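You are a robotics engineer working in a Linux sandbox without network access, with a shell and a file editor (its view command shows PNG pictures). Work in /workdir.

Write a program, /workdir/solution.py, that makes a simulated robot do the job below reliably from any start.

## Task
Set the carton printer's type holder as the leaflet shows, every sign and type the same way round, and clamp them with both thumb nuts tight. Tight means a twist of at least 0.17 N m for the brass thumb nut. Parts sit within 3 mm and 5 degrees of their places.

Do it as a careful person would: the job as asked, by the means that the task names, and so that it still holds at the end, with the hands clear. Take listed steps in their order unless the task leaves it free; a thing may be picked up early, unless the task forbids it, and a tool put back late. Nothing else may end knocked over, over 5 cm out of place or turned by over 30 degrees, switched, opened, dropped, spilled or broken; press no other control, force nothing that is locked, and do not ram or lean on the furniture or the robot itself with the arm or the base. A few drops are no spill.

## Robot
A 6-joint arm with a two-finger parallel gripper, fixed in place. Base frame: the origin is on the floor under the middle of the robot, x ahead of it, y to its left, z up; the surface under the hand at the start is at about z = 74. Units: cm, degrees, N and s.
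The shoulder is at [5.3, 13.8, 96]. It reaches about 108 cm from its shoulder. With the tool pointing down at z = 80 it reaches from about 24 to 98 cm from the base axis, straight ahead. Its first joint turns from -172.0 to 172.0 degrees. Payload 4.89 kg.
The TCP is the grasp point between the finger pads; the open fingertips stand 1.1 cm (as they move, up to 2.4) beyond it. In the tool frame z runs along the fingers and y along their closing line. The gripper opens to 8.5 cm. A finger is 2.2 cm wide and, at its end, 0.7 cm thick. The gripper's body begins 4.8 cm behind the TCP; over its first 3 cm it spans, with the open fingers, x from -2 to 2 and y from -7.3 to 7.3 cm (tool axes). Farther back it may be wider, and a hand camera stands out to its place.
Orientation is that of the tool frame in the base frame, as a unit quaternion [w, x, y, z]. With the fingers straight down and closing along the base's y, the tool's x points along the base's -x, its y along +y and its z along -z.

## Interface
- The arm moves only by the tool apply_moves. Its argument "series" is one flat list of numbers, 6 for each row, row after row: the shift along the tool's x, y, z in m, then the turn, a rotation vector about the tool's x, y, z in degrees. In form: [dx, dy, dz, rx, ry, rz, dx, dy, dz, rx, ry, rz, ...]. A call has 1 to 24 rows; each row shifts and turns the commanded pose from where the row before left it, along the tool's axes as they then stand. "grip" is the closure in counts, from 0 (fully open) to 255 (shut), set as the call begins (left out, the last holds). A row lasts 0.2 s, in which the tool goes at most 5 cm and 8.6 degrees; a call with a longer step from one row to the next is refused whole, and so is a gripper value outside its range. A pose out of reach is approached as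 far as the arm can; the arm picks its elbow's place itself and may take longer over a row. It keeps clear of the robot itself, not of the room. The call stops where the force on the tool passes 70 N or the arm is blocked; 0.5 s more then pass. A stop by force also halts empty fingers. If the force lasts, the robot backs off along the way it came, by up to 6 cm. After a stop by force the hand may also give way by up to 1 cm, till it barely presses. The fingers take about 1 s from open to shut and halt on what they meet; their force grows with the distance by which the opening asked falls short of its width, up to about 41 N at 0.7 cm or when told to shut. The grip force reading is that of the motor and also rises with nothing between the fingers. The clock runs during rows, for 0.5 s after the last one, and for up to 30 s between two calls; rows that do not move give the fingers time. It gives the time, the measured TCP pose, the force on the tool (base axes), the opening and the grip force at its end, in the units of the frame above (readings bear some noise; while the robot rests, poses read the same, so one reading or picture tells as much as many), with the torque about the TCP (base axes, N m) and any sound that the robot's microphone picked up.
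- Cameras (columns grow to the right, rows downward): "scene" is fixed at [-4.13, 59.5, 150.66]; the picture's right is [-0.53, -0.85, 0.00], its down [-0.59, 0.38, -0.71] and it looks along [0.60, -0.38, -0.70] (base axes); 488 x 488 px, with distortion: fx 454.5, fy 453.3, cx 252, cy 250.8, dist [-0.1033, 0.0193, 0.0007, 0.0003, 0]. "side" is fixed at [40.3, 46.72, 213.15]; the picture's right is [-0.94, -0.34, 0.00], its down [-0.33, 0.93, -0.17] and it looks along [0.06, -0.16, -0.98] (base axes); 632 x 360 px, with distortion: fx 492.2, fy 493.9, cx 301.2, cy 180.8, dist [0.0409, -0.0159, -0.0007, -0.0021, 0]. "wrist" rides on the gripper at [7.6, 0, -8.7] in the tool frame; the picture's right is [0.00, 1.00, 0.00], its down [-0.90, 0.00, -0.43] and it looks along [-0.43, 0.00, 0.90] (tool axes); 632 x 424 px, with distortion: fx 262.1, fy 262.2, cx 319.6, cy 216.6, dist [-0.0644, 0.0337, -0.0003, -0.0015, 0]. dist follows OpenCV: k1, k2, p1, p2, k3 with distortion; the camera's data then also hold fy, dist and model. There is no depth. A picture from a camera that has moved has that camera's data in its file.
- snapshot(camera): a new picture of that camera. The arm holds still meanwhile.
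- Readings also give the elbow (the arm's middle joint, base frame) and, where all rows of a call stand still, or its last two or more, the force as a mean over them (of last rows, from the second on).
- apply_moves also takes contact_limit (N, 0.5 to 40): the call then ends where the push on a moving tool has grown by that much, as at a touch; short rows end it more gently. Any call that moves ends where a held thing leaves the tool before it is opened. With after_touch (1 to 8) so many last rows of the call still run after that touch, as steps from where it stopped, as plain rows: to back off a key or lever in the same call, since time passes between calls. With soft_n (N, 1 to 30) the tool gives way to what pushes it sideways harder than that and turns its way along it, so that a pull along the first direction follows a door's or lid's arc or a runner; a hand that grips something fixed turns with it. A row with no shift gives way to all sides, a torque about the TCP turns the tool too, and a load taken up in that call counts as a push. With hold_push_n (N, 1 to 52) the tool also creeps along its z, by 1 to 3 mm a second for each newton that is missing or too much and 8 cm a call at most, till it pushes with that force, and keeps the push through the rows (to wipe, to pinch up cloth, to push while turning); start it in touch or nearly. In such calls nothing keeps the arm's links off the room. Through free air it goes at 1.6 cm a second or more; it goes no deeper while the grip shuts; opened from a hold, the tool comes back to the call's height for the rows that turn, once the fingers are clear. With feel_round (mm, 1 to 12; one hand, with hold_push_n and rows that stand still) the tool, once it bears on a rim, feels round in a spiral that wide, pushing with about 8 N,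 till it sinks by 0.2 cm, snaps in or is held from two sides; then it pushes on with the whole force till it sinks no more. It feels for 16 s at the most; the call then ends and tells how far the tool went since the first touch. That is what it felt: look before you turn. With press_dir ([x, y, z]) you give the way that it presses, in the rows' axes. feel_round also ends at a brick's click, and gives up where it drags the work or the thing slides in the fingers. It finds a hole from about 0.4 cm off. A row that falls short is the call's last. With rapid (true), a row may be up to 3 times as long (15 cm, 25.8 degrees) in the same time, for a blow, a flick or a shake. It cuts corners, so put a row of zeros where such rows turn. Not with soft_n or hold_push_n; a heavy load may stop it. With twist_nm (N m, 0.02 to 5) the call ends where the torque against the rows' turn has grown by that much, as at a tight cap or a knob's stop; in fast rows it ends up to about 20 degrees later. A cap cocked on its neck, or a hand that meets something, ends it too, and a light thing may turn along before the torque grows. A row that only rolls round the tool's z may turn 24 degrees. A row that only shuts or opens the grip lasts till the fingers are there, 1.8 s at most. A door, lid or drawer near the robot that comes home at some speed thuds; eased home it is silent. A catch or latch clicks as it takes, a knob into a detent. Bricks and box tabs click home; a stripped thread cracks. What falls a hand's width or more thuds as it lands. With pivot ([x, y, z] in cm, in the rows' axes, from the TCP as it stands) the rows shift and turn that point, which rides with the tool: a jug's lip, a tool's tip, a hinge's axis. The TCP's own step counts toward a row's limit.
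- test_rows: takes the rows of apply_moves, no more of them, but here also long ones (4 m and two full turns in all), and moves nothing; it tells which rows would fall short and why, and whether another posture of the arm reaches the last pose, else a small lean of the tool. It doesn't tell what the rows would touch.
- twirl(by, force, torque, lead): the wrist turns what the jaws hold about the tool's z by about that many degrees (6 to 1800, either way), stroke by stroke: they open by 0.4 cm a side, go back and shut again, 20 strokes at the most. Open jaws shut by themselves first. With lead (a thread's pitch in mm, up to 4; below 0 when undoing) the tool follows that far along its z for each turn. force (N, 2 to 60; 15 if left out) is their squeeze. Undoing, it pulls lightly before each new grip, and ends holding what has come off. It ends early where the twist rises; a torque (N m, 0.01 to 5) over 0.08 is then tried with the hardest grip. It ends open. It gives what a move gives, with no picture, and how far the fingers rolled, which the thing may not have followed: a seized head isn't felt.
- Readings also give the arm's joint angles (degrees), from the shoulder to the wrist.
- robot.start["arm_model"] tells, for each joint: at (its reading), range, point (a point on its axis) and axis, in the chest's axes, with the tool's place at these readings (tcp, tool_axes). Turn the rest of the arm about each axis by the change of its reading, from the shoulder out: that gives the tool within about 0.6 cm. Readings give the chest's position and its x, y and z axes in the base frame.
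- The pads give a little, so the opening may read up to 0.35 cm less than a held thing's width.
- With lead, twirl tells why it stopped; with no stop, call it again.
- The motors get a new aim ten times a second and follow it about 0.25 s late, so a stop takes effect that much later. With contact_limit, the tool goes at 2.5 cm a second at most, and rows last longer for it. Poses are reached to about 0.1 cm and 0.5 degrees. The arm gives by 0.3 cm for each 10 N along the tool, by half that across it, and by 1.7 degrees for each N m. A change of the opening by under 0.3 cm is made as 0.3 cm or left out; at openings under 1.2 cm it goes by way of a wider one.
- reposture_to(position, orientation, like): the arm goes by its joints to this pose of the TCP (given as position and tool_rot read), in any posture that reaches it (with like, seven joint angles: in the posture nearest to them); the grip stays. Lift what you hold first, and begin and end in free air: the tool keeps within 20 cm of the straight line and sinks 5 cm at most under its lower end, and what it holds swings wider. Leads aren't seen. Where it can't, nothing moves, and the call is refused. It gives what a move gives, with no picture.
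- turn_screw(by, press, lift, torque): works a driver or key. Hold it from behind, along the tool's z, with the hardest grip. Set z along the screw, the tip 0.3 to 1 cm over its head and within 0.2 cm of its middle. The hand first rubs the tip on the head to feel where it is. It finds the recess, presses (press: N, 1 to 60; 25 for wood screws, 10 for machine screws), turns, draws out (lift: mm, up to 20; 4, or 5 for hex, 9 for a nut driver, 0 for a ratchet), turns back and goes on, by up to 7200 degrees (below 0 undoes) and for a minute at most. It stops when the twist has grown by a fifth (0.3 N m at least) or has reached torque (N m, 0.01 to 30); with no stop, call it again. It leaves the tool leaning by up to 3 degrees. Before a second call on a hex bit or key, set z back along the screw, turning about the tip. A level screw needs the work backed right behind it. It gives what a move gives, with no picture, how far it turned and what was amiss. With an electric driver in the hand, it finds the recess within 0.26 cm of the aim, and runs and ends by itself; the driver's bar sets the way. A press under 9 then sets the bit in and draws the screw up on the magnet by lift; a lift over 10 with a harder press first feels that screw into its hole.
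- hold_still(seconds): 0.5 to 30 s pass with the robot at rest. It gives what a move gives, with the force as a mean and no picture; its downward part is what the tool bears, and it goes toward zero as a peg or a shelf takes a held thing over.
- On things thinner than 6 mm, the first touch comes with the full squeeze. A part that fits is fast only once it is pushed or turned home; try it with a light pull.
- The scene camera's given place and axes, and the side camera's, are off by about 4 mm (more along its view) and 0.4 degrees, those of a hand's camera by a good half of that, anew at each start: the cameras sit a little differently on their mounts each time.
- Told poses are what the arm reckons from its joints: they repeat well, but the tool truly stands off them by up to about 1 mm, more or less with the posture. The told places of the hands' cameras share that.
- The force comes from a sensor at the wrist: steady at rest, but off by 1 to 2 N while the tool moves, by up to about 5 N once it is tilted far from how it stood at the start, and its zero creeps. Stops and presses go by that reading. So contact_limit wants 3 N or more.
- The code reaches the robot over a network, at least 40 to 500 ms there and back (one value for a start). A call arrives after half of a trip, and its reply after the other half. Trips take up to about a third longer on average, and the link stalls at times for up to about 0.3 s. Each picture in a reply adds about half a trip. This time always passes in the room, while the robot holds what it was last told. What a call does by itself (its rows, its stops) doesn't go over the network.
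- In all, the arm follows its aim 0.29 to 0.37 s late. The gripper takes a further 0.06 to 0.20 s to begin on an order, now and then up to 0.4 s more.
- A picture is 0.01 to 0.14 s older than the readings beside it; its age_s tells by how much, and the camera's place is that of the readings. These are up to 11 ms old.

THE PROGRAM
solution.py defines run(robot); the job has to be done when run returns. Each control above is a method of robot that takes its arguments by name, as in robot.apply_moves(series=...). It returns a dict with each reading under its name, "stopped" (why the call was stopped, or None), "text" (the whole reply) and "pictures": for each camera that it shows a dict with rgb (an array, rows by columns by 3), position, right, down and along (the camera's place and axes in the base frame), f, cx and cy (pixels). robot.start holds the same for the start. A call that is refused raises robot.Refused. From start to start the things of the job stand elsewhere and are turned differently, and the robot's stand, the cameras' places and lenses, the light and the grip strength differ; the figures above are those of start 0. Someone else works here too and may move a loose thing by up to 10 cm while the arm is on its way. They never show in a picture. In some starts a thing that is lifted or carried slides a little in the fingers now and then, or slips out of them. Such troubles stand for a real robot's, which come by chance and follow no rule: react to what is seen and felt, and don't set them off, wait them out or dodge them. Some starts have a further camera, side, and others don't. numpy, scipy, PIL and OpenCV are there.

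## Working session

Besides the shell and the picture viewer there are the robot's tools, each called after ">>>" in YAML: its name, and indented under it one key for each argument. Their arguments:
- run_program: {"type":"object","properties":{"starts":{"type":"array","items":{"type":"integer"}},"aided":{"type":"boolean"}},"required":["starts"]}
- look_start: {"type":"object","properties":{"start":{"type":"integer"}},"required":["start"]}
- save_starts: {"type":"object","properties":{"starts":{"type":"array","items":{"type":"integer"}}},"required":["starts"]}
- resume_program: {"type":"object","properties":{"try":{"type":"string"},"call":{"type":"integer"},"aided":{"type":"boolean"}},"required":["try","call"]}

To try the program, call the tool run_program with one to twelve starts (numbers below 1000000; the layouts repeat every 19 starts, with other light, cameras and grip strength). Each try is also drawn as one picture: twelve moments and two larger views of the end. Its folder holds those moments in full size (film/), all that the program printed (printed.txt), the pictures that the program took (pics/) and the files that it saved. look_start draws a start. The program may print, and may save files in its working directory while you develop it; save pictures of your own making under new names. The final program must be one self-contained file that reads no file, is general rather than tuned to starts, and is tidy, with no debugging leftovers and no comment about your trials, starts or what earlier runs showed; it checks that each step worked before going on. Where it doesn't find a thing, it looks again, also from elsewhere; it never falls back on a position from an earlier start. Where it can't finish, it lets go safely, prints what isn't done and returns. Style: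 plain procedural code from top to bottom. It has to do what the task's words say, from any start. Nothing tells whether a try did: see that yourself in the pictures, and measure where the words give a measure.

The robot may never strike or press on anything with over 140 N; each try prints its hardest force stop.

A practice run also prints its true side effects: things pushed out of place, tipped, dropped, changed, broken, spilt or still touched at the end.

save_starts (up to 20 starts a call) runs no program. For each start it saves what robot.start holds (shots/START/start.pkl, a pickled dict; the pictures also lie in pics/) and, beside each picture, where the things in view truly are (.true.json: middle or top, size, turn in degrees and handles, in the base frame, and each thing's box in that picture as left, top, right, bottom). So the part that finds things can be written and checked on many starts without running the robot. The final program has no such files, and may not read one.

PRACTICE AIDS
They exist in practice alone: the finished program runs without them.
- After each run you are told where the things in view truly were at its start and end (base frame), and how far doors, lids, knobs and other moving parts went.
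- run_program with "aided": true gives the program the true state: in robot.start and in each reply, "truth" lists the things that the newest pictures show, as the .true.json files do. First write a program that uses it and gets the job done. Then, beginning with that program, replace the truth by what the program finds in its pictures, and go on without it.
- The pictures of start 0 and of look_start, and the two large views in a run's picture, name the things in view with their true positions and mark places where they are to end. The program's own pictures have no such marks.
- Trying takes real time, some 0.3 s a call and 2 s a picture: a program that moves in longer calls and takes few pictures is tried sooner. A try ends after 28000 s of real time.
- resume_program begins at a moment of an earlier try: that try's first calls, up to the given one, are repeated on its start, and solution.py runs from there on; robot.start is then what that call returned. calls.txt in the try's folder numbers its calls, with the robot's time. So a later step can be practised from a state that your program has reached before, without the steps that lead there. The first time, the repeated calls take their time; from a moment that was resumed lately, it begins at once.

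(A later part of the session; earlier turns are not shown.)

```bash
cd /workdir; ls; ls runs; wc -l src/*; cat src/a_head.py src/b_shapes.py
```

```text
a0.png
a1.png
a2.png
base.py
base2.py
build.sh
cal_cam.pkl
cal_tool.pkl
dev.py
fit1.py
fit2.py
fit3.py
geo.py
k_diff.pkl
k_norm.pkl
lib.py
m8.py
m_scene_0.png
m_scene_1.png
m_scene_2.png
m_wrist_0.png
m_wrist_1.png
m_wrist_2.png
mont.py
pics
runs
shots
solution.py
src
start0
t1.py
t10.py
t2.py
t3.py
t4.py
t5.py
t6.py
t7.py
t8.py
t8b.py
t9.py
ts.py
tv.py
002_start8
003_start0
004_start0
005_start0
006_start0
007_start0
008_start0
009_start0
010_start0
011_start0
013_start0
   97 src/a_head.py
  161 src/b_shapes.py
  110 src/c_vision.py
  126 src/d_spot.py
  115 src/e_arm.py
  132 src/f_look.py
  160 src/g_handle.py
  140 src/h_job.py
   44 src/z_dev.py
 1085 total
"""Sets the carton printer's type holder: three blocks, five types, the clamp bar and two thumb nuts.

Units are cm, degrees and N. A pose is a 4 x 4 matrix whose origin lies in the middle of the thing's
underside; the y axis of the holder and of a piece points to the top of the sign.
"""
from functools import lru_cache
from types import SimpleNamespace

import cv2
import numpy as np
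from scipy.ndimage import gaussian_filter1d, map_coordinates
from scipy.optimize import least_squares
from scipy.spatial.transform import Rotation

TABLE = 74.0

# The pockets in the holder's frame, as the leaflet fills them. The T is a spare and stays where it is.
BLOCKS = {"umbrella": (-5.4, 3.2), "glass": (0.0, 3.2), "arrows": (5.4, 3.2)}
TYPES = {"2": (-6.4, -3.6), "F": (-3.2, -3.6), "7": (0.0, -3.6), "4": (3.2, -3.6), "R": (6.4, -3.6)}
POCKETS = {**BLOCKS, **TYPES}
PIECES = [*POCKETS, "T"]
NUTS = ["one nut", "other nut"]
STUDS = [(-11.6, -0.4), (11.6, -0.4)]

# Heights over the holder's underside.
POCKET_FLOOR, FRAME_TOP, BAR_SEAT, STUD_TOP = 1.1, 1.5, 1.9, 3.9
# Heights over a part's own underside.
PIECE_TOP, BAR_FLAT, BAR_TOP, NUT_TOP = 3.0, 0.8, 1.9, 1.4
NUT_RADIUS = 1.23

CRUISE = TABLE + 4.7  # the lowest point of hand and load travels at this height or above
HOVER = TABLE + 10.0  # height of the TCP for a close look
TWIST = 0.32          # N m for the nuts, well over the 0.17 that count as tight
TRIES = 6

# The wrist camera's axes (right, down, along) and place in the tool frame, as drawn.
CAMERA_AXES = np.array([[0.0, -0.9034, -0.4288], [1.0, 0.0, 0.0], [0.0, -0.4288, 0.9034]])
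CAMERA_PLACE = np.array([7.6, 0.0, -8.7])

# Colour mixes that are high inside an outline and low outside it.
BLUE, WARM, ORANGE, DARK, PALE, BRASS = range(6)
MIXES = np.array([[-1, 0, 1], [1, 0, -1], [1.5, -1.5, 0], [-1, 0, 0], [1.6, 0, -1], [0.7, 0.3, -1.1]])


class Setback(Exception):
    """An attempt has failed; the step can be tried again."""


class Unfinished(Exception):
    """A step cannot be done."""


# ---------------------------------------------------------------- poses

def pose(position, yaw=0.0):
    frame = np.eye(4)
    frame[:3, :3] = Rotation.from_euler("z", yaw, degrees=True).as_matrix()
    frame[:3, 3] = position
    return frame


def nudge(change):
    """The pose of a shift and a rotation vector, six numbers in all."""
    frame = pose(change[:3])
    frame[:3, :3] = Rotation.from_rotvec(change[3:6], degrees=True).as_matrix()
    return frame


def apply(frame, points):
    return np.asarray(points, float) @ frame[:3, :3].T + frame[:3, 3]


def local(frame, points):
    return (np.asarray(points, float) - frame[:3, 3]) @ frame[:3, :3]


def yaw_of(frame):
    return np.degrees(np.arctan2(frame[1, 0], frame[0, 0]))


def lean_of(frame):
    return np.degrees(np.arccos(min(1.0, abs(frame[2, 2]))))


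def at_height(frame, height):
    return pose((0, 0, height - frame[2, 3])) @ frame


def wrap(angle, period=360.0):
    return (angle + period / 2) % period - period / 2


def apart(first, second):
    """Distance of two poses, seen from above."""
    return np.hypot(*(first[:2, 3] - second[:2, 3]))


# ---------------------------------------------------------------- shapes

def arc(x, y, wide, high, start, end, count=14):
    angles = np.radians(np.linspace(start, end, count))
    return list(zip(x + wide * np.cos(angles), y + high * np.sin(angles)))


def oblong(x, y, half_x, half_y):
    return [(x - half_x, y - half_y), (x + half_x, y - half_y), (x + half_x, y + half_y), (x - half_x, y + half_y)]


def strokes(*lines, width=0.33):
    """Polygons that draw lines with flat ends and round joints."""
    polygons = []
    for line in lines:
        line = np.array(line, float)
        for a, b in zip(line, line[1:]):
            side = np.array([a[1] - b[1], b[0] - a[0]]) * width / 2 / np.linalg.norm(b - a)
            polygons.append([a + side, b + side, b - side, a - side])
        polygons += [arc(*joint, width / 2, width / 2, 0, 360) for joint in line[1:-1]]
    return polygons


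def arrow(x):
    return [oblong(x, -0.25, 0.21, 0.77), [(x - 0.66, 0.5), (x + 0.66, 0.5), (x, 1.7)]]


# The signs as they stand on the pieces, mirrored for printing.
SIGNS = {
    "umbrella": [arc(0, 0.3, 1.78, 1.37, 0, 180)] + strokes([(0, 0.4)] + arc(0.35, -1.2, 0.35, 0.35, 180, 360)),
    "glass": [[(-0.97, 1.67)] + arc(0, 0.85, 0.97, 1.0, 180, 360) + [(0.97, 1.67)], oblong(0, -1.55, 0.8, 0.16)]
    + strokes([(0, 0), (0, -1.5)]),
    "arrows": arrow(-0.9) + arrow(0.9) + [oblong(0, -1.5, 1.7, 0.2)],
    "2": strokes(arc(0, 0.5, 0.62, 0.62, 0, 220) + [(0.63, -1.08), (-0.8, -1.08)]),
    "F": strokes([(-0.85, 1.07), (0.6, 1.07), (0.6, -1.25)], [(-0.45, 0.08), (0.6, 0.08)]),
    "7": strokes([(0.77, 1.07), (-0.7, 1.07), (0.27, -1.13)]),
    "4": strokes([(-0.3, 1.27), (-0.3, -1.25)], [(-0.25, 1.1), (0.7, -0.38), (-0.85, -0.38)]),
    "R": strokes([(0.57, -1.25), (0.57, 1.08)] + arc(-0.1, 0.54, 0.53, 0.54, 90, 270) + [(0.57, 0.0)],
                 [(-0.1, 0.0), (-0.67, -1.17)]),
    "T": strokes([(-0.85, 1.08), (0.85, 1.08)], [(0, 1.08), (0, -1.25)]),
}


def half_body(name):
    """Half the sides of a piece's body; its foot stands out by 0.4 along y."""
    return (2.4, 2.2) if name in BLOCKS else (1.4, 1.8)


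def paint(layers, radius, scale, yaw=0.0):
    """A square picture of (polygon, value) layers; x runs along the columns and y along the rows."""
    half = int(radius * scale)
    canvas = np.zeros((4 * (2 * half + 1),) * 2, np.float32)
    turn = pose((0, 0, 0), yaw)[:2, :2]
    for polygon, value in layers:
        corners = (np.array(polygon) @ turn.T * scale + half + 0.5) * 4 - 0.5
        cv2.fillPoly(canvas, [np.round(corners * 16).astype(np.int32)], value, shift=4)
    return cv2.resize(canvas, (2 * half + 1,) * 2, interpolation=cv2.INTER_AREA)


def rim(polygon, near, far, mix, spacing, hollow=False, margin=0.2):
    """Edge points round an upright prism, as rows of x, y, normal, height where that side faces the
    camera, height where it faces away (nan: not to be seen) and colour mix."""
    rows = []
    corners = np.array(polygon, float)
    for a, b in zip(corners, np.roll(corners, -1, axis=0)):
        length = np.linalg.norm(b - a)
        if length > 2 * margin:
            along = (b - a) / length
            normal = np.array([along[1], -along[0]]) * (-1 if hollow else 1)
            count = max(1, round((length - 2 * margin) / spacing))
            for step in margin + (np.arange(count) + 0.5) / count * (length - 2 * margin):
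                rows.append([*(a + along * step), *normal, near, far, mix])
    return np.array(rows)


@lru_cache(None)
def piece_edges(name):
    scale = 50
    ink = paint([(polygon, 1.0) for polygon in SIGNS[name]], 2.2, scale)
    slope_y, slope_x = np.gradient(cv2.GaussianBlur(ink, None, 2.5))
    slope = np.hypot(slope_x, slope_y)
    rows = []
    for contour in cv2.findContours((ink > 0.5).astype(np.uint8), cv2.RETR_LIST, cv2.CHAIN_APPROX_NONE)[0]:
        for u, v in contour[::8, 0]:
            if slope[v, u] > 0.9 * slope.max():
                normal = -np.array([slope_x[v, u], slope_y[v, u]]) / slope[v, u]
                rows.append([*(np.array([u, v]) - len(ink) // 2 + 0.3 * normal) / scale, *normal, 2.83, PIECE_TOP, DARK])
    x, y = half_body(name)
    return np.vstack([rows, rim(oblong(0, 0, x - 0.09, y - 0.09), 2.78, 2.79, ORANGE, 0.2),
                      rim(oblong(0, 0, x, y + 0.4), 0.05, np.nan, WARM, 0.2)])


def pocket_outlines():
    return [oblong(*POCKETS[name], half_body(name)[0] + 0.08, half_body(name)[1] + 0.48) for name in POCKETS]


@lru_cache(None)
def holder_edges():
    return np.vstack([rim(oblong(0, 0, 8.4, 6.4), FRAME_TOP, FRAME_TOP, BLUE, 0.35)]
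                     + [rim(pocket, FRAME_TOP, FRAME_TOP, BLUE, 0.4, True, 0.5) for pocket in pocket_outlines()])


def ring(x, radius, near, far, mix, count):
    return np.array([[x + radius * c, radius * s, c, s, near, far, mix] for c, s in arc(0, 0, 1, 1, 0, 360, count + 1)[1:]])


@lru_cache(None)
def bar_edges():
    return np.vstack([rim(oblong(0, 0, 12.8, 1.3), BAR_FLAT, BAR_FLAT, PALE, 0.5, margin=0.4)]
                     + [ring(x, 0.35, BAR_FLAT, BAR_FLAT, DARK, 20) for x, _ in STUDS])


@lru_cache(None)
def nut_edges():
    return ring(0, NUT_RADIUS, 0.4, NUT_TOP, BRASS, 48)


def boxes_of(name, frame):
    """The room that a thing takes, as boxes of pose, low corner and high corner."""
    if name == "leaflet":
        return [(frame @ nudge((0, 0, 0, -26, 0, 0)), (-23.5, -0.5, -10), (23.5, 15, 31))]
    if name == "holder":
        blocks = [(0, 0, 13.5, 6.8, POCKET_FLOOR), (0, 0, 8.4, 6.4, FRAME_TOP)] + [(*stud, 0.6, 0.6, STUD_TOP) for stud in STUDS]
    elif name == "bar":
        blocks = [(0, 0, 12.8, 1.3, BAR_FLAT), (0, 0, 7.0, 0.3, BAR_TOP)]
    elif name in NUTS:
        blocks = [(0, 0, 1.15, 1.15, NUT_TOP)]
    else:
        x, y = half_body(name)
        blocks = [(0, 0, x, y, PIECE_TOP), (0, 0, x, y + 0.4, 0.8)]
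    return [(frame, (x - half_x, y - half_y, 0), (x + half_x, y + half_y, top)) for x, y, half_x, half_y, top in blocks]


def fingertips(gap):
    """How far the fingertips stand beyond the TCP."""
    return np.interp(gap, [2.2, 3.6, 4.8, 5.5, 6.5, 7.5, 8.5], [2.38, 2.28, 2.09, 1.98, 1.73, 1.42, 1.05])


def hand_boxes(tool, gap):
    """Pads, their backs, knuckles, palm and, last of all, the camera."""
    tip, half = fingertips(gap), gap / 2
    side = [(1.1, half, half + 0.7, tip - 3.8, tip), (0.8, half, half + 1.35, tip - 4.3, tip - 0.6),
            (1.9, half, min(half + 4.5, 7.3), -8.0, tip - 4.2)]
    boxes = [(tool, (-x, min(sign * a, sign * b), back), (x, max(sign * a, sign * b), front))
             for x, a, b, back, front in side for sign in (-1, 1)]
    return boxes + [(tool, (-3.8, -4, -16), (3.8, 4, -5.6)), (tool, (4, -3.5, -13), (10.5, 3.5, -7))]


def undersides(boxes):
    """Points spread over the lower faces of level boxes."""
    unit = np.stack(np.meshgrid(np.linspace(0, 1, 6), np.linspace(0, 1, 4), [0.0]), -1).reshape(-1, 3)
    return np.vstack([apply(frame, low + (unit + (0, 0, frame[2, 2] < 0)) * np.subtract(high, low))
                      for frame, low, high in boxes])


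def clearance(points, boxes):
    """The least distance from the points to the boxes, below zero inside one."""
    gaps = [np.maximum(low - local(frame, points), local(frame, points) - high).max(1).min() for frame, low, high in boxes]
    return min(gaps, default=99.0)
```

```bash
cd /workdir; cat src/c_vision.py src/d_spot.py src/e_arm.py
```

```text
# ---------------------------------------------------------------- pictures

def make_view(picture):
    """A picture with its camera's pose and lens, and the boxes that are known to block the view."""
    axes = np.column_stack([picture[key] for key in ("right", "down", "along")])
    frame = pose(picture["position"])
    frame[:3, :3] = Rotation.from_matrix(axes).as_matrix()
    return SimpleNamespace(
        rgb=np.asarray(picture["rgb"], np.float32), frame=frame, solids=[],
        focal=np.array([picture["f"], picture.get("fy", picture["f"])]),
        centre=np.array([picture["cx"], picture["cy"]]), lens=picture.get("dist", [0.0] * 5))


def project(view, points, frame=None):
    seen = local(view.frame if frame is None else frame, points)
    depth = np.maximum(seen[..., 2], 0.1)
    x, y = np.clip(seen[..., 0] / depth, -2, 2), np.clip(seen[..., 1] / depth, -2, 2)
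    k1, k2, p1, p2, k3 = view.lens
    square = x * x + y * y
    capped = np.minimum(square, 2.5)
    gain = 1 + capped * (k1 + capped * (k2 + capped * k3))
    bent = np.stack([x * gain + 2 * p1 * x * y + p2 * (square + 2 * x * x),
                     y * gain + p1 * (square + 2 * y * y) + 2 * p2 * x * y], -1)
    return bent * view.focal + view.centre


def visible(view, points, solids=()):
    """Which points lie inside the picture with no box (pose, low corner, high corner) in the way."""
    pixels = project(view, points)
    free = (pixels > 4).all(-1) & (pixels < np.array(view.rgb.shape[1::-1]) - 5).all(-1)
    for frame, low, high in [*view.solids, *solids]:
        eye = local(frame, view.frame[:3, 3])
        rays = local(frame, points) - eye + 1e-9
        first, second = (low - eye) / rays, (high - eye) / rays
        enter, leave = np.minimum(first, second).max(-1), np.maximum(first, second).min(-1)
        free &= (enter > leave) | (enter > 1) | (leave < 0)
    return free


def plan_view(view, middle, height, radius, scale):
    """The picture laid out on a level plane round a place; returns colours, validity and the grid."""
    steps = np.arange(-int(radius * scale), int(radius * scale) + 1) / scale
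    grid = np.stack(np.broadcast_arrays(middle[0] + steps[None], middle[1] + steps[:, None], height), -1)
    pixels = project(view, grid).astype(np.float32)
    shrink = view.focal[0] / (view.frame[2, 3] - height) / scale
    source = cv2.GaussianBlur(view.rgb, None, max(0.3, 0.35 * shrink))
    colours = cv2.remap(source, pixels[..., 0], pixels[..., 1], cv2.INTER_LINEAR, borderMode=cv2.BORDER_REPLICATE)
    return colours, visible(view, grid), grid


def find_edges(view, edges, frame, reach, solids=()):
    """Looks across each visible edge point of a model, up to reach pixels, for the step in its colour mix."""
    normals = np.column_stack([edges[:, 2:4], np.zeros(len(edges))])
    facing = ((local(frame, view.frame[:3, 3])[:2] - edges[:, :2]) * edges[:, 2:4]).sum(1) > 0
    points = np.column_stack([edges[:, :2], np.where(facing, edges[:, 4], edges[:, 5])])
    keep = np.isfinite(points[:, 2])
    keep[keep] = visible(view, apply(frame, points[keep]), solids)
    points, normals, mixes = points[keep], normals[keep], edges[keep, 6].astype(int)
    pixels = project(view, apply(frame, points))
    along = project(view, apply(frame, points + 0.05 * np.cross(normals, [0, 0, 1]))) - pixels
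    along /= np.linalg.norm(along, axis=1, keepdims=True) + 1e-9
    across = along[:, ::-1] * [-1, 1]
    across *= np.sign(((project(view, apply(frame, points + 0.05 * normals)) - pixels) * across).sum(1))[:, None]
    steps = np.arange(-reach - 1.5, reach + 1.6, 0.25)
    spots = (pixels[:, None, None] + steps[:, None, None] * across[:, None, None]
             + np.array([-1.0, 0.0, 1.0])[:, None] * along[:, None, None])
    colours = np.stack([map_coordinates(view.rgb[..., band], [spots[..., 1], spots[..., 0]], order=1, mode="nearest")
                        for band in range(3)], -1).mean(2)
    profiles = (colours * MIXES[mixes][:, None]).sum(-1)
    fall = -4 * gaussian_filter1d(profiles, 2.8, axis=1, order=1, mode="nearest")
    peak = 6 + fall[:, 6:-6].argmax(1)
    before, top, after = (fall[np.arange(len(peak)), peak + shift] for shift in (-1, 0, 1))
    good = (top >= before) & (top >= after) & (top > 0.8 + 0.02 * colours.mean((1, 2)))
    offset = steps[peak] + 0.125 * (before - after) / np.minimum(before - 2 * top + after, -1e-6)
    return SimpleNamespace(points=points[good], pixels=(pixels + offset[:, None] * across)[good],
                           across=across[good], mixes=mixes[good], tried=mixes)


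def misses(view, found, frame, camera=None):
    """How far, in pixels, the model's edge points lie outside the edges found."""
    return ((project(view, apply(frame, found.points), camera) - found.pixels) * found.across).sum(1)


def fit(view, edges, frame, play, reaches=(5, 3, 2), solids=()):
    """Moves a model till its edges lie on those of the picture. play gives, for each of the six
    freedoms in the model's axes, how far it may be off. Returns the pose and the share of edges that agree,
    of the dark ones if the model has any."""
    play = np.array(play, float)
    free = np.flatnonzero(play)
    values = np.zeros(len(free) + len(MIXES))

    def moved(values):
        change = np.zeros(6)
        change[free] = values[:len(free)] * play[free]
        return frame @ nudge(change)

    def errors(values):
        bloom = 0.3 * values[len(free):]
        return np.concatenate([(misses(view, found, moved(values)) + bloom[found.mixes]) / 0.4, values])

    for reach in reaches:
        found = find_edges(view, edges, moved(values), reach, solids)
        if len(found.points) < 8:
            return frame, 0.0
        values = least_squares(errors, values, loss="cauchy", f_scale=1.5, max_nfev=25).x
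    telling = DARK if DARK in edges[:, 6] else edges[0, 6]
    agree = found.mixes[np.abs(errors(values)[:len(found.points)]) < 2.2]
    return moved(values), np.sum(agree == telling) / max(np.sum(found.tried == telling), 12)


# ---------------------------------------------------------------- spotting things

def warmth(colours):
    """Below zero on the blue table, far below on the holder's frame, high on rubber, wood and brass."""
    return (colours[..., 0] - colours[..., 2]) / (colours[..., 0] + colours[..., 2] + 12)


def paleness(colours):
    """High on all that is warmer or lighter than the table."""
    return warmth(colours) + 0.25 * np.log(colours[..., 0] + 12)


def orangeness(colours):
    return np.clip((colours[..., 0] - colours[..., 1]) / (colours[..., 1] + 60), 0.0, 0.3)


def shape_of(name):
    """How a thing looks from above: (polygon, value) layers, of which the first is the whole patch."""
    if name in PIECES:
        x, y = half_body(name)
        return [(oblong(0, 0, x - 0.2, y - 0.2), 1.0)] + [(polygon, 0.0) for polygon in SIGNS[name]]
    return {
        "block": [(oblong(0, 0, 3.0, 2.8), 0.0), (oblong(0, 0, 2.3, 2.1), 1.0), (oblong(0, 0, 1.2, 1.5), 0.6)],
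        "type": [(oblong(0, 0, 2.0, 2.4), 0.0), (oblong(0, 0, 1.3, 1.7), 1.0), (oblong(0, 0, 0.6, 1.1), 0.7)],
        "holder": [(oblong(0, 0, 15, 8.3), 0.0), (oblong(0, 0, 13.5, 6.8), 0.4), (oblong(0, 0, 8.4, 6.4), -1.0)]
        + [(pocket, 0.4) for pocket in pocket_outlines()],
        "bar": [(oblong(0, 0, 14, 2.3), 0.0), (oblong(0, 0, 12.8, 1.35), 1.0)],
        "nut": [(arc(0, 0, radius, radius, 0, 360), value) for radius, value in ((2.3, 0.0), (1.35, 1.0), (0.3, 0.5))],
        "leaflet": [(oblong(0, 0, 24, 2.5), 0.0), (oblong(0, 1.25, 21, 1.25), 1.0)],
    }[name]


@lru_cache(None)
def patterns(names, step, scale):
    """The named shapes at every turn: their labels, and their pixel values and masks as matrices."""
    radius = max(np.linalg.norm(shape_of(name)[0][0], axis=1).max() for name in names)
    labels = [(name, yaw) for name in names for yaw in range(0, 360, step)]
    values = np.array([paint(shape_of(name), radius, scale, yaw).ravel() for name, yaw in labels])
    masks = np.array([paint([(shape_of(name)[0][0], 1.0)], radius, scale, yaw).ravel() > 0.9 for name, yaw in labels])
    return labels, values * masks, masks.astype(np.float32)


def match(feature, valid, seeds, grid, names, step, least, share):
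    """Correlates turned shapes with a plan view at the seed pixels. Returns (score, name, pose) for
    scores over least, best first and no two on one spot; share is how much of a shape has to be in view."""
    labels, values, masks = patterns(tuple(names), step, round(1 / (grid[0, 1, 0] - grid[0, 0, 0]), 2))
    side = round(np.sqrt(values.shape[1]))
    windows, holes = (np.lib.stride_tricks.sliding_window_view(np.pad(layer.astype(np.float32), side // 2), (side, side))
                      for layer in ((feature - feature.mean()) * valid, valid))
    spots, hits = np.argwhere(seeds & valid), []
    for first in range(0, len(spots), 400):
        rows, columns = spots[first:first + 400].T
        patch, seen = (layer[rows, columns].reshape(len(rows), -1) for layer in (windows, holes))
        count = seen @ masks.T + 1e-3
        total, wanted = patch @ masks.T, seen @ values.T
        spread = (patch ** 2 @ masks.T - total ** 2 / count) * (seen @ (values ** 2).T - wanted ** 2 / count)
        scores = (patch @ values.T - total * wanted / count) / np.sqrt(np.maximum(spread, 1e-3))
        scores *= count > share * masks.sum(1)
        hits += zip(scores.max(1), scores.argmax(1), grid[rows, columns])
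    found = []
    for score, index, place in sorted(hits, key=lambda hit: -hit[0]):
        if score > least and all(np.hypot(*(place - other[:3, 3])[:2]) > 2.3 for _, _, other in found):
            found.append((score, labels[index][0], pose((*place[:2], TABLE), labels[index][1])))
    return found


def stands_out(feature, near, far):
    """By how much a spot of radius near pixels lies above its surroundings of radius far."""
    return cv2.blur(feature, (2 * near + 1,) * 2) - cv2.blur(feature, (2 * far + 1,) * 2)


def strongest(values, valid, count):
    return valid & (values >= np.sort(np.where(valid, values, -np.inf), axis=None)[-count:][0])


def spot_holder(view, middle, radius):
    colours, valid, grid = plan_view(view, middle, TABLE + FRAME_TOP, radius, 2.0)
    feature = warmth(colours)
    near_frame = strongest(-stands_out(feature, 1, 7), valid, 1500)
    return [frame for _, _, frame in match(feature, valid, near_frame, grid, ["holder"], 3, 0.55, 0.5)]


def spot_leaflet(view, holder):
    """Sightings of the leaflet's lower edge, behind the holder; y points to its back."""
    colours, valid, grid = plan_view(view, apply(holder, (0, 16, 0)), TABLE, 45, 1.5)
    place = local(holder, grid)
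    seeds = (np.abs(place[..., 0]) < 22) & (np.abs(place[..., 1] - 18) < 12)
    return [frame for _, _, frame in match(paleness(colours), valid, seeds, grid, ["leaflet"], 2, 0.8, 0.7)
            if abs(wrap(yaw_of(frame) - yaw_of(holder))) < 50]


def spot_pieces(view, middle, radius, base):
    """The pieces that stand at about the height base, by name."""
    colours, valid, grid = plan_view(view, middle, base + PIECE_TOP - 0.15, radius, 4.0)
    feature = orangeness(colours)
    seeds = cv2.blur((feature > 0.07).astype(np.float32), (11, 11)) > 0.45
    found = []
    for _, _, rough in match(feature, valid, seeds, grid, ["block", "type"], 10, 0.6, 0.8):
        colours, seen, close = plan_view(view, rough[:2, 3], base + PIECE_TOP - 0.08, 3.6, 10.0)
        near = np.linalg.norm(close[..., :2] - rough[:2, 3], axis=-1) < 0.55
        for score, name, frame in match(np.log(colours[..., 0] + 30), seen, near, close, PIECES, 4, 0.66, 0.9)[:1]:
            frame, share = fit(view, piece_edges(name), at_height(frame, base), (0.3, 0.3, 0, 0, 0, 4), (3, 2))
            if share > 0.6:
                found.append((score * share, name, frame))
    return {name: frame for _, name, frame in sorted(found, key=lambda sighting: sighting[0])}


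def spot_bar(view, middle, radius, base):
    colours, valid, grid = plan_view(view, middle, base + BAR_FLAT, radius, 2.5)
    feature = paleness(colours)
    ridge = strongest(stands_out(feature, 2, 6), valid, 2500)
    for _, _, frame in match(feature, valid, ridge, grid, ["bar"], 2, 0.75, 0.5)[:3]:
        frame, share = fit(view, bar_edges(), at_height(frame, base), (0.4, 0.4, 0, 0, 0, 2), (6, 3, 2))
        if share > 0.4:
            return {"bar": frame}
    return {}


def spot_nuts(view, middle, radius, base):
    colours, valid, grid = plan_view(view, middle, base + 1.0, radius, 6.0)
    feature = paleness(colours)
    fits = [fit(view, nut_edges(), at_height(frame, base), (0.3, 0.3, 0, 0, 0, 0), (4, 2))
            for _, _, frame in match(feature, valid, stands_out(feature, 5, 13) > 0.15, grid, ["nut"], 360, 0.78, 0.85)]
    return [frame for frame, share in fits if share > 0.5]


# ---------------------------------------------------------------- moving the arm

def tool_pose(position, heading, tilt=0.0):
    """The fingers point down and the camera's side faces the heading; at a tilt of 25 the camera looks straight down."""
    return pose(position, heading) @ nudge((0, 0, 0, 180, 0, 0)) @ nudge((0, 0, 0, 0, tilt, 0))


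def told_pose(reply):
    frame = pose(reply["position"])
    frame[:3, :3] = Rotation.from_quat(np.roll(reply["tool_rot"], -1)).as_matrix()
    return frame


def winding(job, tool):
    """The heading of the tool, counted so that no turn passes the last joint's stop, and the degrees left to that stop."""
    x, y = tool[:2, 3] - job.base
    stop = np.degrees(np.arctan2(y, x) - np.arcsin(min(1.0, 13.5 / np.hypot(x, y))))
    turn = (yaw_of(tool) - stop) % 360
    return stop + turn, min(turn, 360 - turn) - 5


def between(job, start, end, step=4.0):
    """Poses that lead straight from start to end, one row apart."""
    first, last = winding(job, start)[0], winding(job, end)[0]
    lean = pose((0, 0, 0), -first)[:3, :3] @ start[:3, :3]
    swing = Rotation.from_matrix(lean.T @ pose((0, 0, 0), -last)[:3, :3] @ end[:3, :3]).as_rotvec(degrees=True)
    shift = end[:3, 3] - start[:3, 3]
    count = int(max(np.linalg.norm(shift) / step, np.hypot(last - first, np.linalg.norm(swing)) / 8.0)) + 1
    poses = []
    for part in np.arange(1, count + 1) / count:
        frame = pose(start[:3, 3] + part * shift, first + part * (last - first))
        frame[:3, :3] = frame[:3, :3] @ lean @ Rotation.from_rotvec(part * swing, degrees=True).as_matrix()
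        poses.append(frame)
    return poses


def command(job, control, **arguments):
    """Calls one of the robot's controls, and keeps track of the tool and of what it holds."""
    reply = getattr(job.robot, control)(**arguments)
    job.tool, job.gap = told_pose(reply), reply["finger_gap"]
    error = np.linalg.inv(job.aim) @ job.tool
    turn = Rotation.from_matrix(error[:3, :3]).as_rotvec(degrees=True)
    if reply["stopped"] or np.abs(error[:3, 3]).max() > 0.1 or np.abs(turn).max() > 0.5:
        job.aim = job.tool
    if job.held and (job.gap < job.held.width - 0.4 or "left the tool" in (reply["stopped"] or "")):
        name, job.held = job.held.name, None
        job.lost = job.tool[:2, 3]
        raise Setback(f"{name} slipped out of the fingers")
    return reply


def move(job, waypoints, step=4.0, **options):
    """Goes through the waypoints; returns why the arm stopped early, or None."""
    poses = [job.aim]
    for waypoint in waypoints:
        if not np.allclose(waypoint, poses[-1], atol=0.003):
            poses += between(job, poses[-1], waypoint, step) + [waypoint]
    for first in range(0, len(poses) - 1, 24):
        rows, previous = [], job.aim
        for frame in poses[first + 1:first + 25]:
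            change = np.linalg.inv(previous) @ frame
            rows += [*(change[:3, 3] / 100), *Rotation.from_matrix(change[:3, :3]).as_rotvec(degrees=True)]
            previous = frame
        job.aim = previous
        stopped = command(job, "apply_moves", series=[float(value) for value in rows], **options)["stopped"]
        if stopped:
            return stopped
        if np.linalg.norm(job.tool[:3, 3] - previous[:3, 3]) > 0.4:
            return "the pose is out of reach"
    return None


def lower(job, height, step, limit):
    """Goes straight down to a height of the TCP; returns True if it met something on the way."""
    return move(job, [at_height(job.aim, height)], step, contact_limit=limit) is not None


def set_fingers(job, gap):
    command(job, "apply_moves", series=[0.0] * 6, grip=int(np.clip(round(255 * (1 - gap / 8.5)), 0, 255)))


def load_boxes(job, tool):
    return boxes_of(job.held.name, tool @ job.held.offset) if job.held else []


def cruising(job, tool):
    """The pose, raised as far as it takes for hand and load to pass over everything but the leaflet."""
    lowest = undersides(hand_boxes(tool, 0.0) + load_boxes(job, tool))[:, 2].min()
    return at_height(tool, tool[2, 3] + max(0.0, CRUISE - lowest))


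def travel(job, target):
    """Rises, crosses to the target, round the leaflet if need be, and sinks to it."""
    leaflet = job.things.get("leaflet")
    ends = [cruising(job, job.aim), cruising(job, target)]
    routes = [ends]
    if leaflet is not None:
        for distance in (8, 14, 20):
            pulled = [pose(-leaflet[:3, 1] * max(0.0, local(leaflet, end[:3, 3])[1] + distance)) @ end for end in ends]
            routes.append([ends[0], *pulled, ends[1]])

    def room(route):
        tools = [tool for start, end in zip(route, route[1:]) for tool in between(job, start, end)]
        points = np.vstack([undersides(hand_boxes(tool, job.gap) + load_boxes(job, tool)) for tool in tools])
        return min(1.5, clearance(points, boxes_of("leaflet", leaflet)))

    stopped = move(job, [*(max(routes, key=room) if len(routes) > 1 else ends), target])
    if stopped:
        raise Setback(f"the arm was stopped on its way: {stopped}")


def rise(job):
    move(job, [cruising(job, job.aim)])
```

```bash
cd /workdir; cat src/f_look.py src/g_handle.py
```

```text
# ---------------------------------------------------------------- looking round

def look(job):
    """A picture of the wrist camera, placed by the tool's pose and the camera's mount."""
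    view = make_view(job.robot.snapshot(camera="wrist")["pictures"]["wrist"])
    view.tool = pose(job.tool[:3, 3])
    view.tool[:3, :3] = view.frame[:3, :3] @ drawn_mount()[:3, :3].T
    view.frame = view.tool @ job.mount
    view.solids = hand_boxes(view.tool, job.gap)[:-1]
    if "leaflet" in job.things:
        view.solids += boxes_of("leaflet", job.things["leaflet"])
    return view


def drawn_mount():
    frame = pose(CAMERA_PLACE)
    frame[:3, :3] = Rotation.from_matrix(CAMERA_AXES).as_matrix()
    return frame


def look_down(job, place, height, heading):
    """A picture from a height above a place on the table, or None where the arm can't get there."""
    for turn in (0, 60, -60):
        tool = tool_pose((0, 0, 0), heading + turn, 10)
        tool[:3, 3] = (*place[:2], TABLE + height) - tool[:3, :3] @ CAMERA_PLACE
        if winding(job, tool)[1] > 15 and 28 < np.hypot(*(tool[:2, 3] - job.base)) < 88:
            try:
                travel(job, tool)
                return look(job)
            except Setback as setback:
                print(setback)
    return None


def find_holder(job):
    """Places the holder, and the leaflet behind it, well enough for a close look."""
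    scene = make_view(job.robot.start["pictures"]["scene"])
    sightings = spot_holder(scene, (58, 10), 60)
    move(job, [at_height(job.aim, max(job.aim[2, 3], TABLE + 33))])
    for place in [sighting[:2, 3] for sighting in sightings[:1]] + [(60, 30), (60, 0), (60, -30), (40, 50)]:
        view = look_down(job, place, 41, yaw_of(sightings[0]) - 90 if sightings else 180)
        for frame in spot_holder(view, place, 35)[:1] if view else []:
            holder, share = fit(view, holder_edges(), frame, (0.4, 0.4, 0.2, 0, 0, 2), (4, 3, 2))
            if share > 0.5:
                job.things["holder"] = holder
                leaflets = [holder @ np.linalg.inv(rough) @ edge for rough in sightings[:1]
                            for edge in spot_leaflet(scene, rough)] or spot_leaflet(view, holder)
                job.things["leaflet"] = leaflets[0] if leaflets else holder @ pose((0, 10, 0))
                return
    raise Unfinished("the type holder was not found")


def calibrate(job):
    """Finds how the camera sits on the hand, and the holder's exact pose, from pictures taken from three sides."""
    holder, sightings = job.things["holder"], []
    for turn in (180, 270, 0):
        tool = tool_pose((0, 0, 0), yaw_of(holder) + turn)
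        tool[:3, 3] = apply(holder, (0, 0, 12.5)) - 3 * tool[:3, 0]
        if winding(job, tool)[1] > 15:
            travel(job, tool)
            view = look(job)
            frame, share = fit(view, holder_edges(), holder, (0.4, 0.4, 0.3, 0.5, 0.5, 1), (7, 4, 2))
            if share > 0.5:
                sightings.append((view, find_edges(view, holder_edges(), frame, 2)))
    if len(sightings) < 2:
        find_holder(job)
        raise Setback("the holder was not where it had been seen")

    def placed(values):
        return holder @ pose((*values[6:8], 0), values[8])

    def errors(values):
        mount = drawn_mount() @ nudge(values[:6])
        return np.concatenate([misses(view, found, placed(values), view.tool @ mount) + values[9]
                               for view, found in sightings] + [2 * values[:6]])

    values = least_squares(errors, np.zeros(10), loss="soft_l1", f_scale=0.3).x
    job.mount, job.things["holder"] = drawn_mount() @ nudge(values[:6]), placed(values)


def take_stock(job, view, middle, radius, base=TABLE):
    """Notes where the loose things in a picture lie, and returns their names."""
    seen = {**spot_pieces(view, middle, radius, base), **spot_bar(view, middle, radius, base)}
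    nuts = [nut for nut in spot_nuts(view, middle, radius, base)
            if all(apart(nut, job.things[name]) > 3 for name in NUTS if name in job.done)]
    for nut in nuts[:2]:
        names = [name for name in NUTS if name not in job.done and name not in seen]
        if names:
            seen[min(names, key=lambda name: apart(nut, job.things[name]) if name in job.things else 3.0)] = nut
    seen = {name: frame for name, frame in seen.items() if name not in job.done}
    job.things.update(seen)
    return set(seen)


def survey(job, names, wide=False):
    """Looks over the table from above until the named things are known."""
    places = [(22, 4), (22, -18), (-22, -18), (-22, 4)]
    if wide:
        places += [(-45, 15), (-45, -15), (0, -28), (0, 3), (45, -15), (45, 15)]
    holder = job.things["holder"]
    for x, y in places:
        if all(name in job.things for name in names):
            return
        place = apply(holder, (x, y, 0))
        view = look_down(job, place, 39, yaw_of(holder) - 90)
        if view:
            take_stock(job, view, place, 36)


def search(job, names):
    """Looks for things that aren't where they were: first round the last place, then all over the table."""
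    for height, turn in ((27, 0), (33, 120)) if job.lost is not None else ():
        view = look_down(job, job.lost, height, yaw_of(job.aim) + turn)
        for base in (0, FRAME_TOP, PIECE_TOP + 0.6) if view else ():
            take_stock(job, view, job.lost, 26, TABLE + base)
            if any(name in job.things for name in names):
                return
    for name in names:
        survey(job, [name], wide=True)
        if name in job.things:
            return
    raise Unfinished(f"not found: {', '.join(names)}")


def follow_holder(job, view):
    """The holder's pose as this picture shows it."""
    holder = job.things["holder"]
    solids = load_boxes(job, view.tool) + [box for name in job.done for box in boxes_of(name, job.things[name])]
    frame, share = fit(view, holder_edges(), holder, (0.07, 0.07, 0, 0, 0, 0.15), (4, 2), solids)
    return frame if share > 0.4 else None


# ---------------------------------------------------------------- picking up and putting down

def obstacles(job, but):
    return [box for name, frame in job.things.items() if name != but for box in boxes_of(name, frame)]


def ways_to_grip(name):
    """Grips as (turn, width, shift along x, height of the fingertips, spare opening, drawback)."""
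    if name in NUTS:
        return [(turn, 2 * NUT_RADIUS, 0.0, height, spare, 0.5 * (height - 0.4) + 0.1 * (1.6 - spare))
                for turn in range(0, 360, 20) for height in (0.4, 0.7) for spare in (1.6, 0.8)]
    if name == "bar":
        return [(turn, 0.6, shift, BAR_FLAT + 0.2, spare, 0.1 * (1.6 - spare))
                for turn, shift in ((0, 2.0), (180, -2.0)) for spare in (1.6, 0.9)]
    x, y = half_body(name)
    return [(turn, 2 * x if turn % 180 else 2 * y, shift, height, spare,
             0.2 * abs(shift) + 0.3 * (height - 1.2) + 0.2 * (1.6 - spare) + (0.5 if turn % 180 else 0.0))
            for turn in (0, 180, 90, 270) for shift in ((0.0,) if turn % 180 else (0.0, -0.4 * x, 0.4 * x))
            for height in (1.2, 1.8) for spare in (1.6, 0.8)]


def best_grip(job, names):
    """Of all grips on the named things, the one with room for the hand and the shortest way."""
    grips = []
    for name in names:
        frame = job.things[name]
        near = [box for box in obstacles(job, name) if clearance(frame[None, :3, 3], [box]) < 16]
        for turn, width, shift, height, spare, drawback in ways_to_grip(name):
            tool = tool_pose(apply(frame, (shift, 0, height)) + (0, 0, fingertips(width)), yaw_of(frame) + turn)
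            heading, left = winding(job, tool)
            if left > 12:
                room = clearance(undersides(hand_boxes(tool, width + spare)), near)
                way = 0.002 * apart(tool, job.aim) + 0.0004 * abs(heading - winding(job, job.aim)[0])
                grips.append(SimpleNamespace(name=name, tool=tool, width=width, opening=width + spare, turn=turn,
                                             score=min(room, 0.6) - drawback - way))
    return max(grips, key=lambda grip: grip.score)


def approach(job, names):
    """Hovers over one of the named things till a fresh picture confirms the grip on it."""
    fresh = set()
    for _ in range(8):
        if not any(name in job.things for name in names):
            search(job, names)
            fresh = set()
        grip = best_grip(job, [name for name in names if name in job.things])
        if grip.name in fresh and apart(grip.tool, job.aim) < 3 and abs(wrap(yaw_of(grip.tool) - yaw_of(job.aim))) < 25:
            return grip
        if abs(job.gap - grip.opening) > 0.3:
            set_fingers(job, grip.opening)
        frame = job.things[grip.name]
        travel(job, at_height(grip.tool, HOVER + frame[2, 3] - TABLE))
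        fresh = take_stock(job, look(job), grip.tool[:2, 3], 14, frame[2, 3])
        if grip.name not in fresh:
            print(f"{grip.name} is not where it was")
            job.lost = job.things.pop(grip.name)[:2, 3]
    raise Setback("no steady sight of the next part")


def pick(job, names):
    grip = approach(job, names)
    if abs(job.gap - grip.opening) > 0.3:
        set_fingers(job, grip.opening)
    travel(job, cruising(job, grip.tool))
    if lower(job, grip.tool[2, 3], 0.5, 6) and job.tool[2, 3] > grip.tool[2, 3] + 0.15:
        raise Setback(f"the fingers met something on their way down to {grip.name}")
    set_fingers(job, 0.0)
    if abs(job.gap - grip.width) > 0.3:
        set_fingers(job, max(grip.opening, job.gap + 0.8))
        raise Setback(f"the fingers did not close on {grip.name} as they should")
    frame = job.things.pop(grip.name)
    seat = np.linalg.inv(job.tool) @ frame
    square = tool_pose(job.tool[:3, 3], yaw_of(frame) + grip.turn)
    offset = np.linalg.inv(square) @ frame
    offset[:3, 3] = seat[0, 3], 0.0, seat[2, 3]
    job.held = SimpleNamespace(name=grip.name, width=job.gap, offset=offset, turn=grip.turn)
    job.lost = frame[:2, 3]
    rise(job)


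def measure_load(job, view):
    """Finds how the held thing sits between the fingers; it may have slid."""
    name = job.held.name
    if name in NUTS:
        edges, play = nut_edges(), (0.4, 0.4, 0, 0, 0, 0)
    elif name == "bar":
        edges, play = bar_edges(), (0.5, 0.05, 0, 0, 0, 0.15)
    else:
        edges, play = piece_edges(name), (0.4, 0.05, 0.3, 0, 0.7, 0.3)
    best = (None, 0.0)
    for slide in (0, -0.3, 0.3, -0.6, 0.6, -1.0, 1.0):
        sighting = fit(view, edges, view.tool @ pose((slide, 0, 0)) @ job.held.offset, play, (6, 3, 2))
        best = max(best, sighting, key=lambda pair: pair[1])
        if best[1] > 0.75:
            break
    if best[1] < 0.5:
        raise Setback(f"{name} does not sit square in the fingers")
    job.held.offset = np.linalg.inv(view.tool) @ best[0]


def let_go(job, spare):
    held, job.held = job.held, None
    job.things[held.name] = job.tool @ held.offset
    set_fingers(job, held.width + spare)
    rise(job)


def set_aside(job):
    """Puts the held thing down on a free part of the table."""
    holder, held = job.things["holder"], job.held
    boxes, heading = obstacles(job, held.name), yaw_of(holder) + 180
    spots = [tool_pose(apply(holder, (x, y, 3)), heading) for x in range(-27, 28, 3) for y in range(-21, 4, 3)]

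    def merit(tool):
        points = undersides(hand_boxes(tool, 7.0)[:4] + load_boxes(job, tool)) * (1, 1, 0) + (0, 0, TABLE - 3)
        return min(3.0, clearance(points, [(frame, (*low[:2], -20), high) for frame, low, high in boxes])) - 0.01 * apart(tool, job.aim)

    travel(job, cruising(job, max(spots, key=merit)))
    lower(job, TABLE + 2.0, 0.3, 5)
    let_go(job, 1.2)
    job.things[held.name] = pose((*job.things[held.name][:2, 3], TABLE), yaw_of(job.things[held.name]))


def line_up(job, place, height, turn):
    """Brings the held thing over a place in the holder, its underside at a height, by pictures that show both."""
    holder = job.things["holder"]

    def aim(level):
        return holder @ pose((*place, level), turn) @ np.linalg.inv(job.held.offset)

    travel(job, cruising(job, aim(height)))
    for _ in range(4):
        view = look(job)
        measure_load(job, view)
        holder = follow_holder(job, view)
        if holder is None:
            raise Setback("the holder is not where it was")
        error = np.linalg.inv(view.tool) @ aim(height)
        if np.abs(error[:2, 3]).max() < 0.08 and abs(error[2, 3]) < 0.25 and abs(yaw_of(error)) < 0.6:
            return
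        job.aim = view.tool
        move(job, [at_height(aim(height), max(job.aim[2, 3], aim(height)[2, 3]))])
        if lower(job, aim(height)[2, 3], 0.5, 5):
            return


def underside_height(job):
    return (job.tool @ job.held.offset)[2, 3] - TABLE


def lower_load(job, height, step, limit):
    """Lowers the held thing till its underside is at a height over the table or it meets something."""
    lower(job, job.tool[2, 3] + height - underside_height(job), step, limit)


def feel_in(job, push):
    command(job, "apply_moves", series=[0.0] * 24, hold_push_n=push, feel_round=3)
    job.aim = job.tool
```

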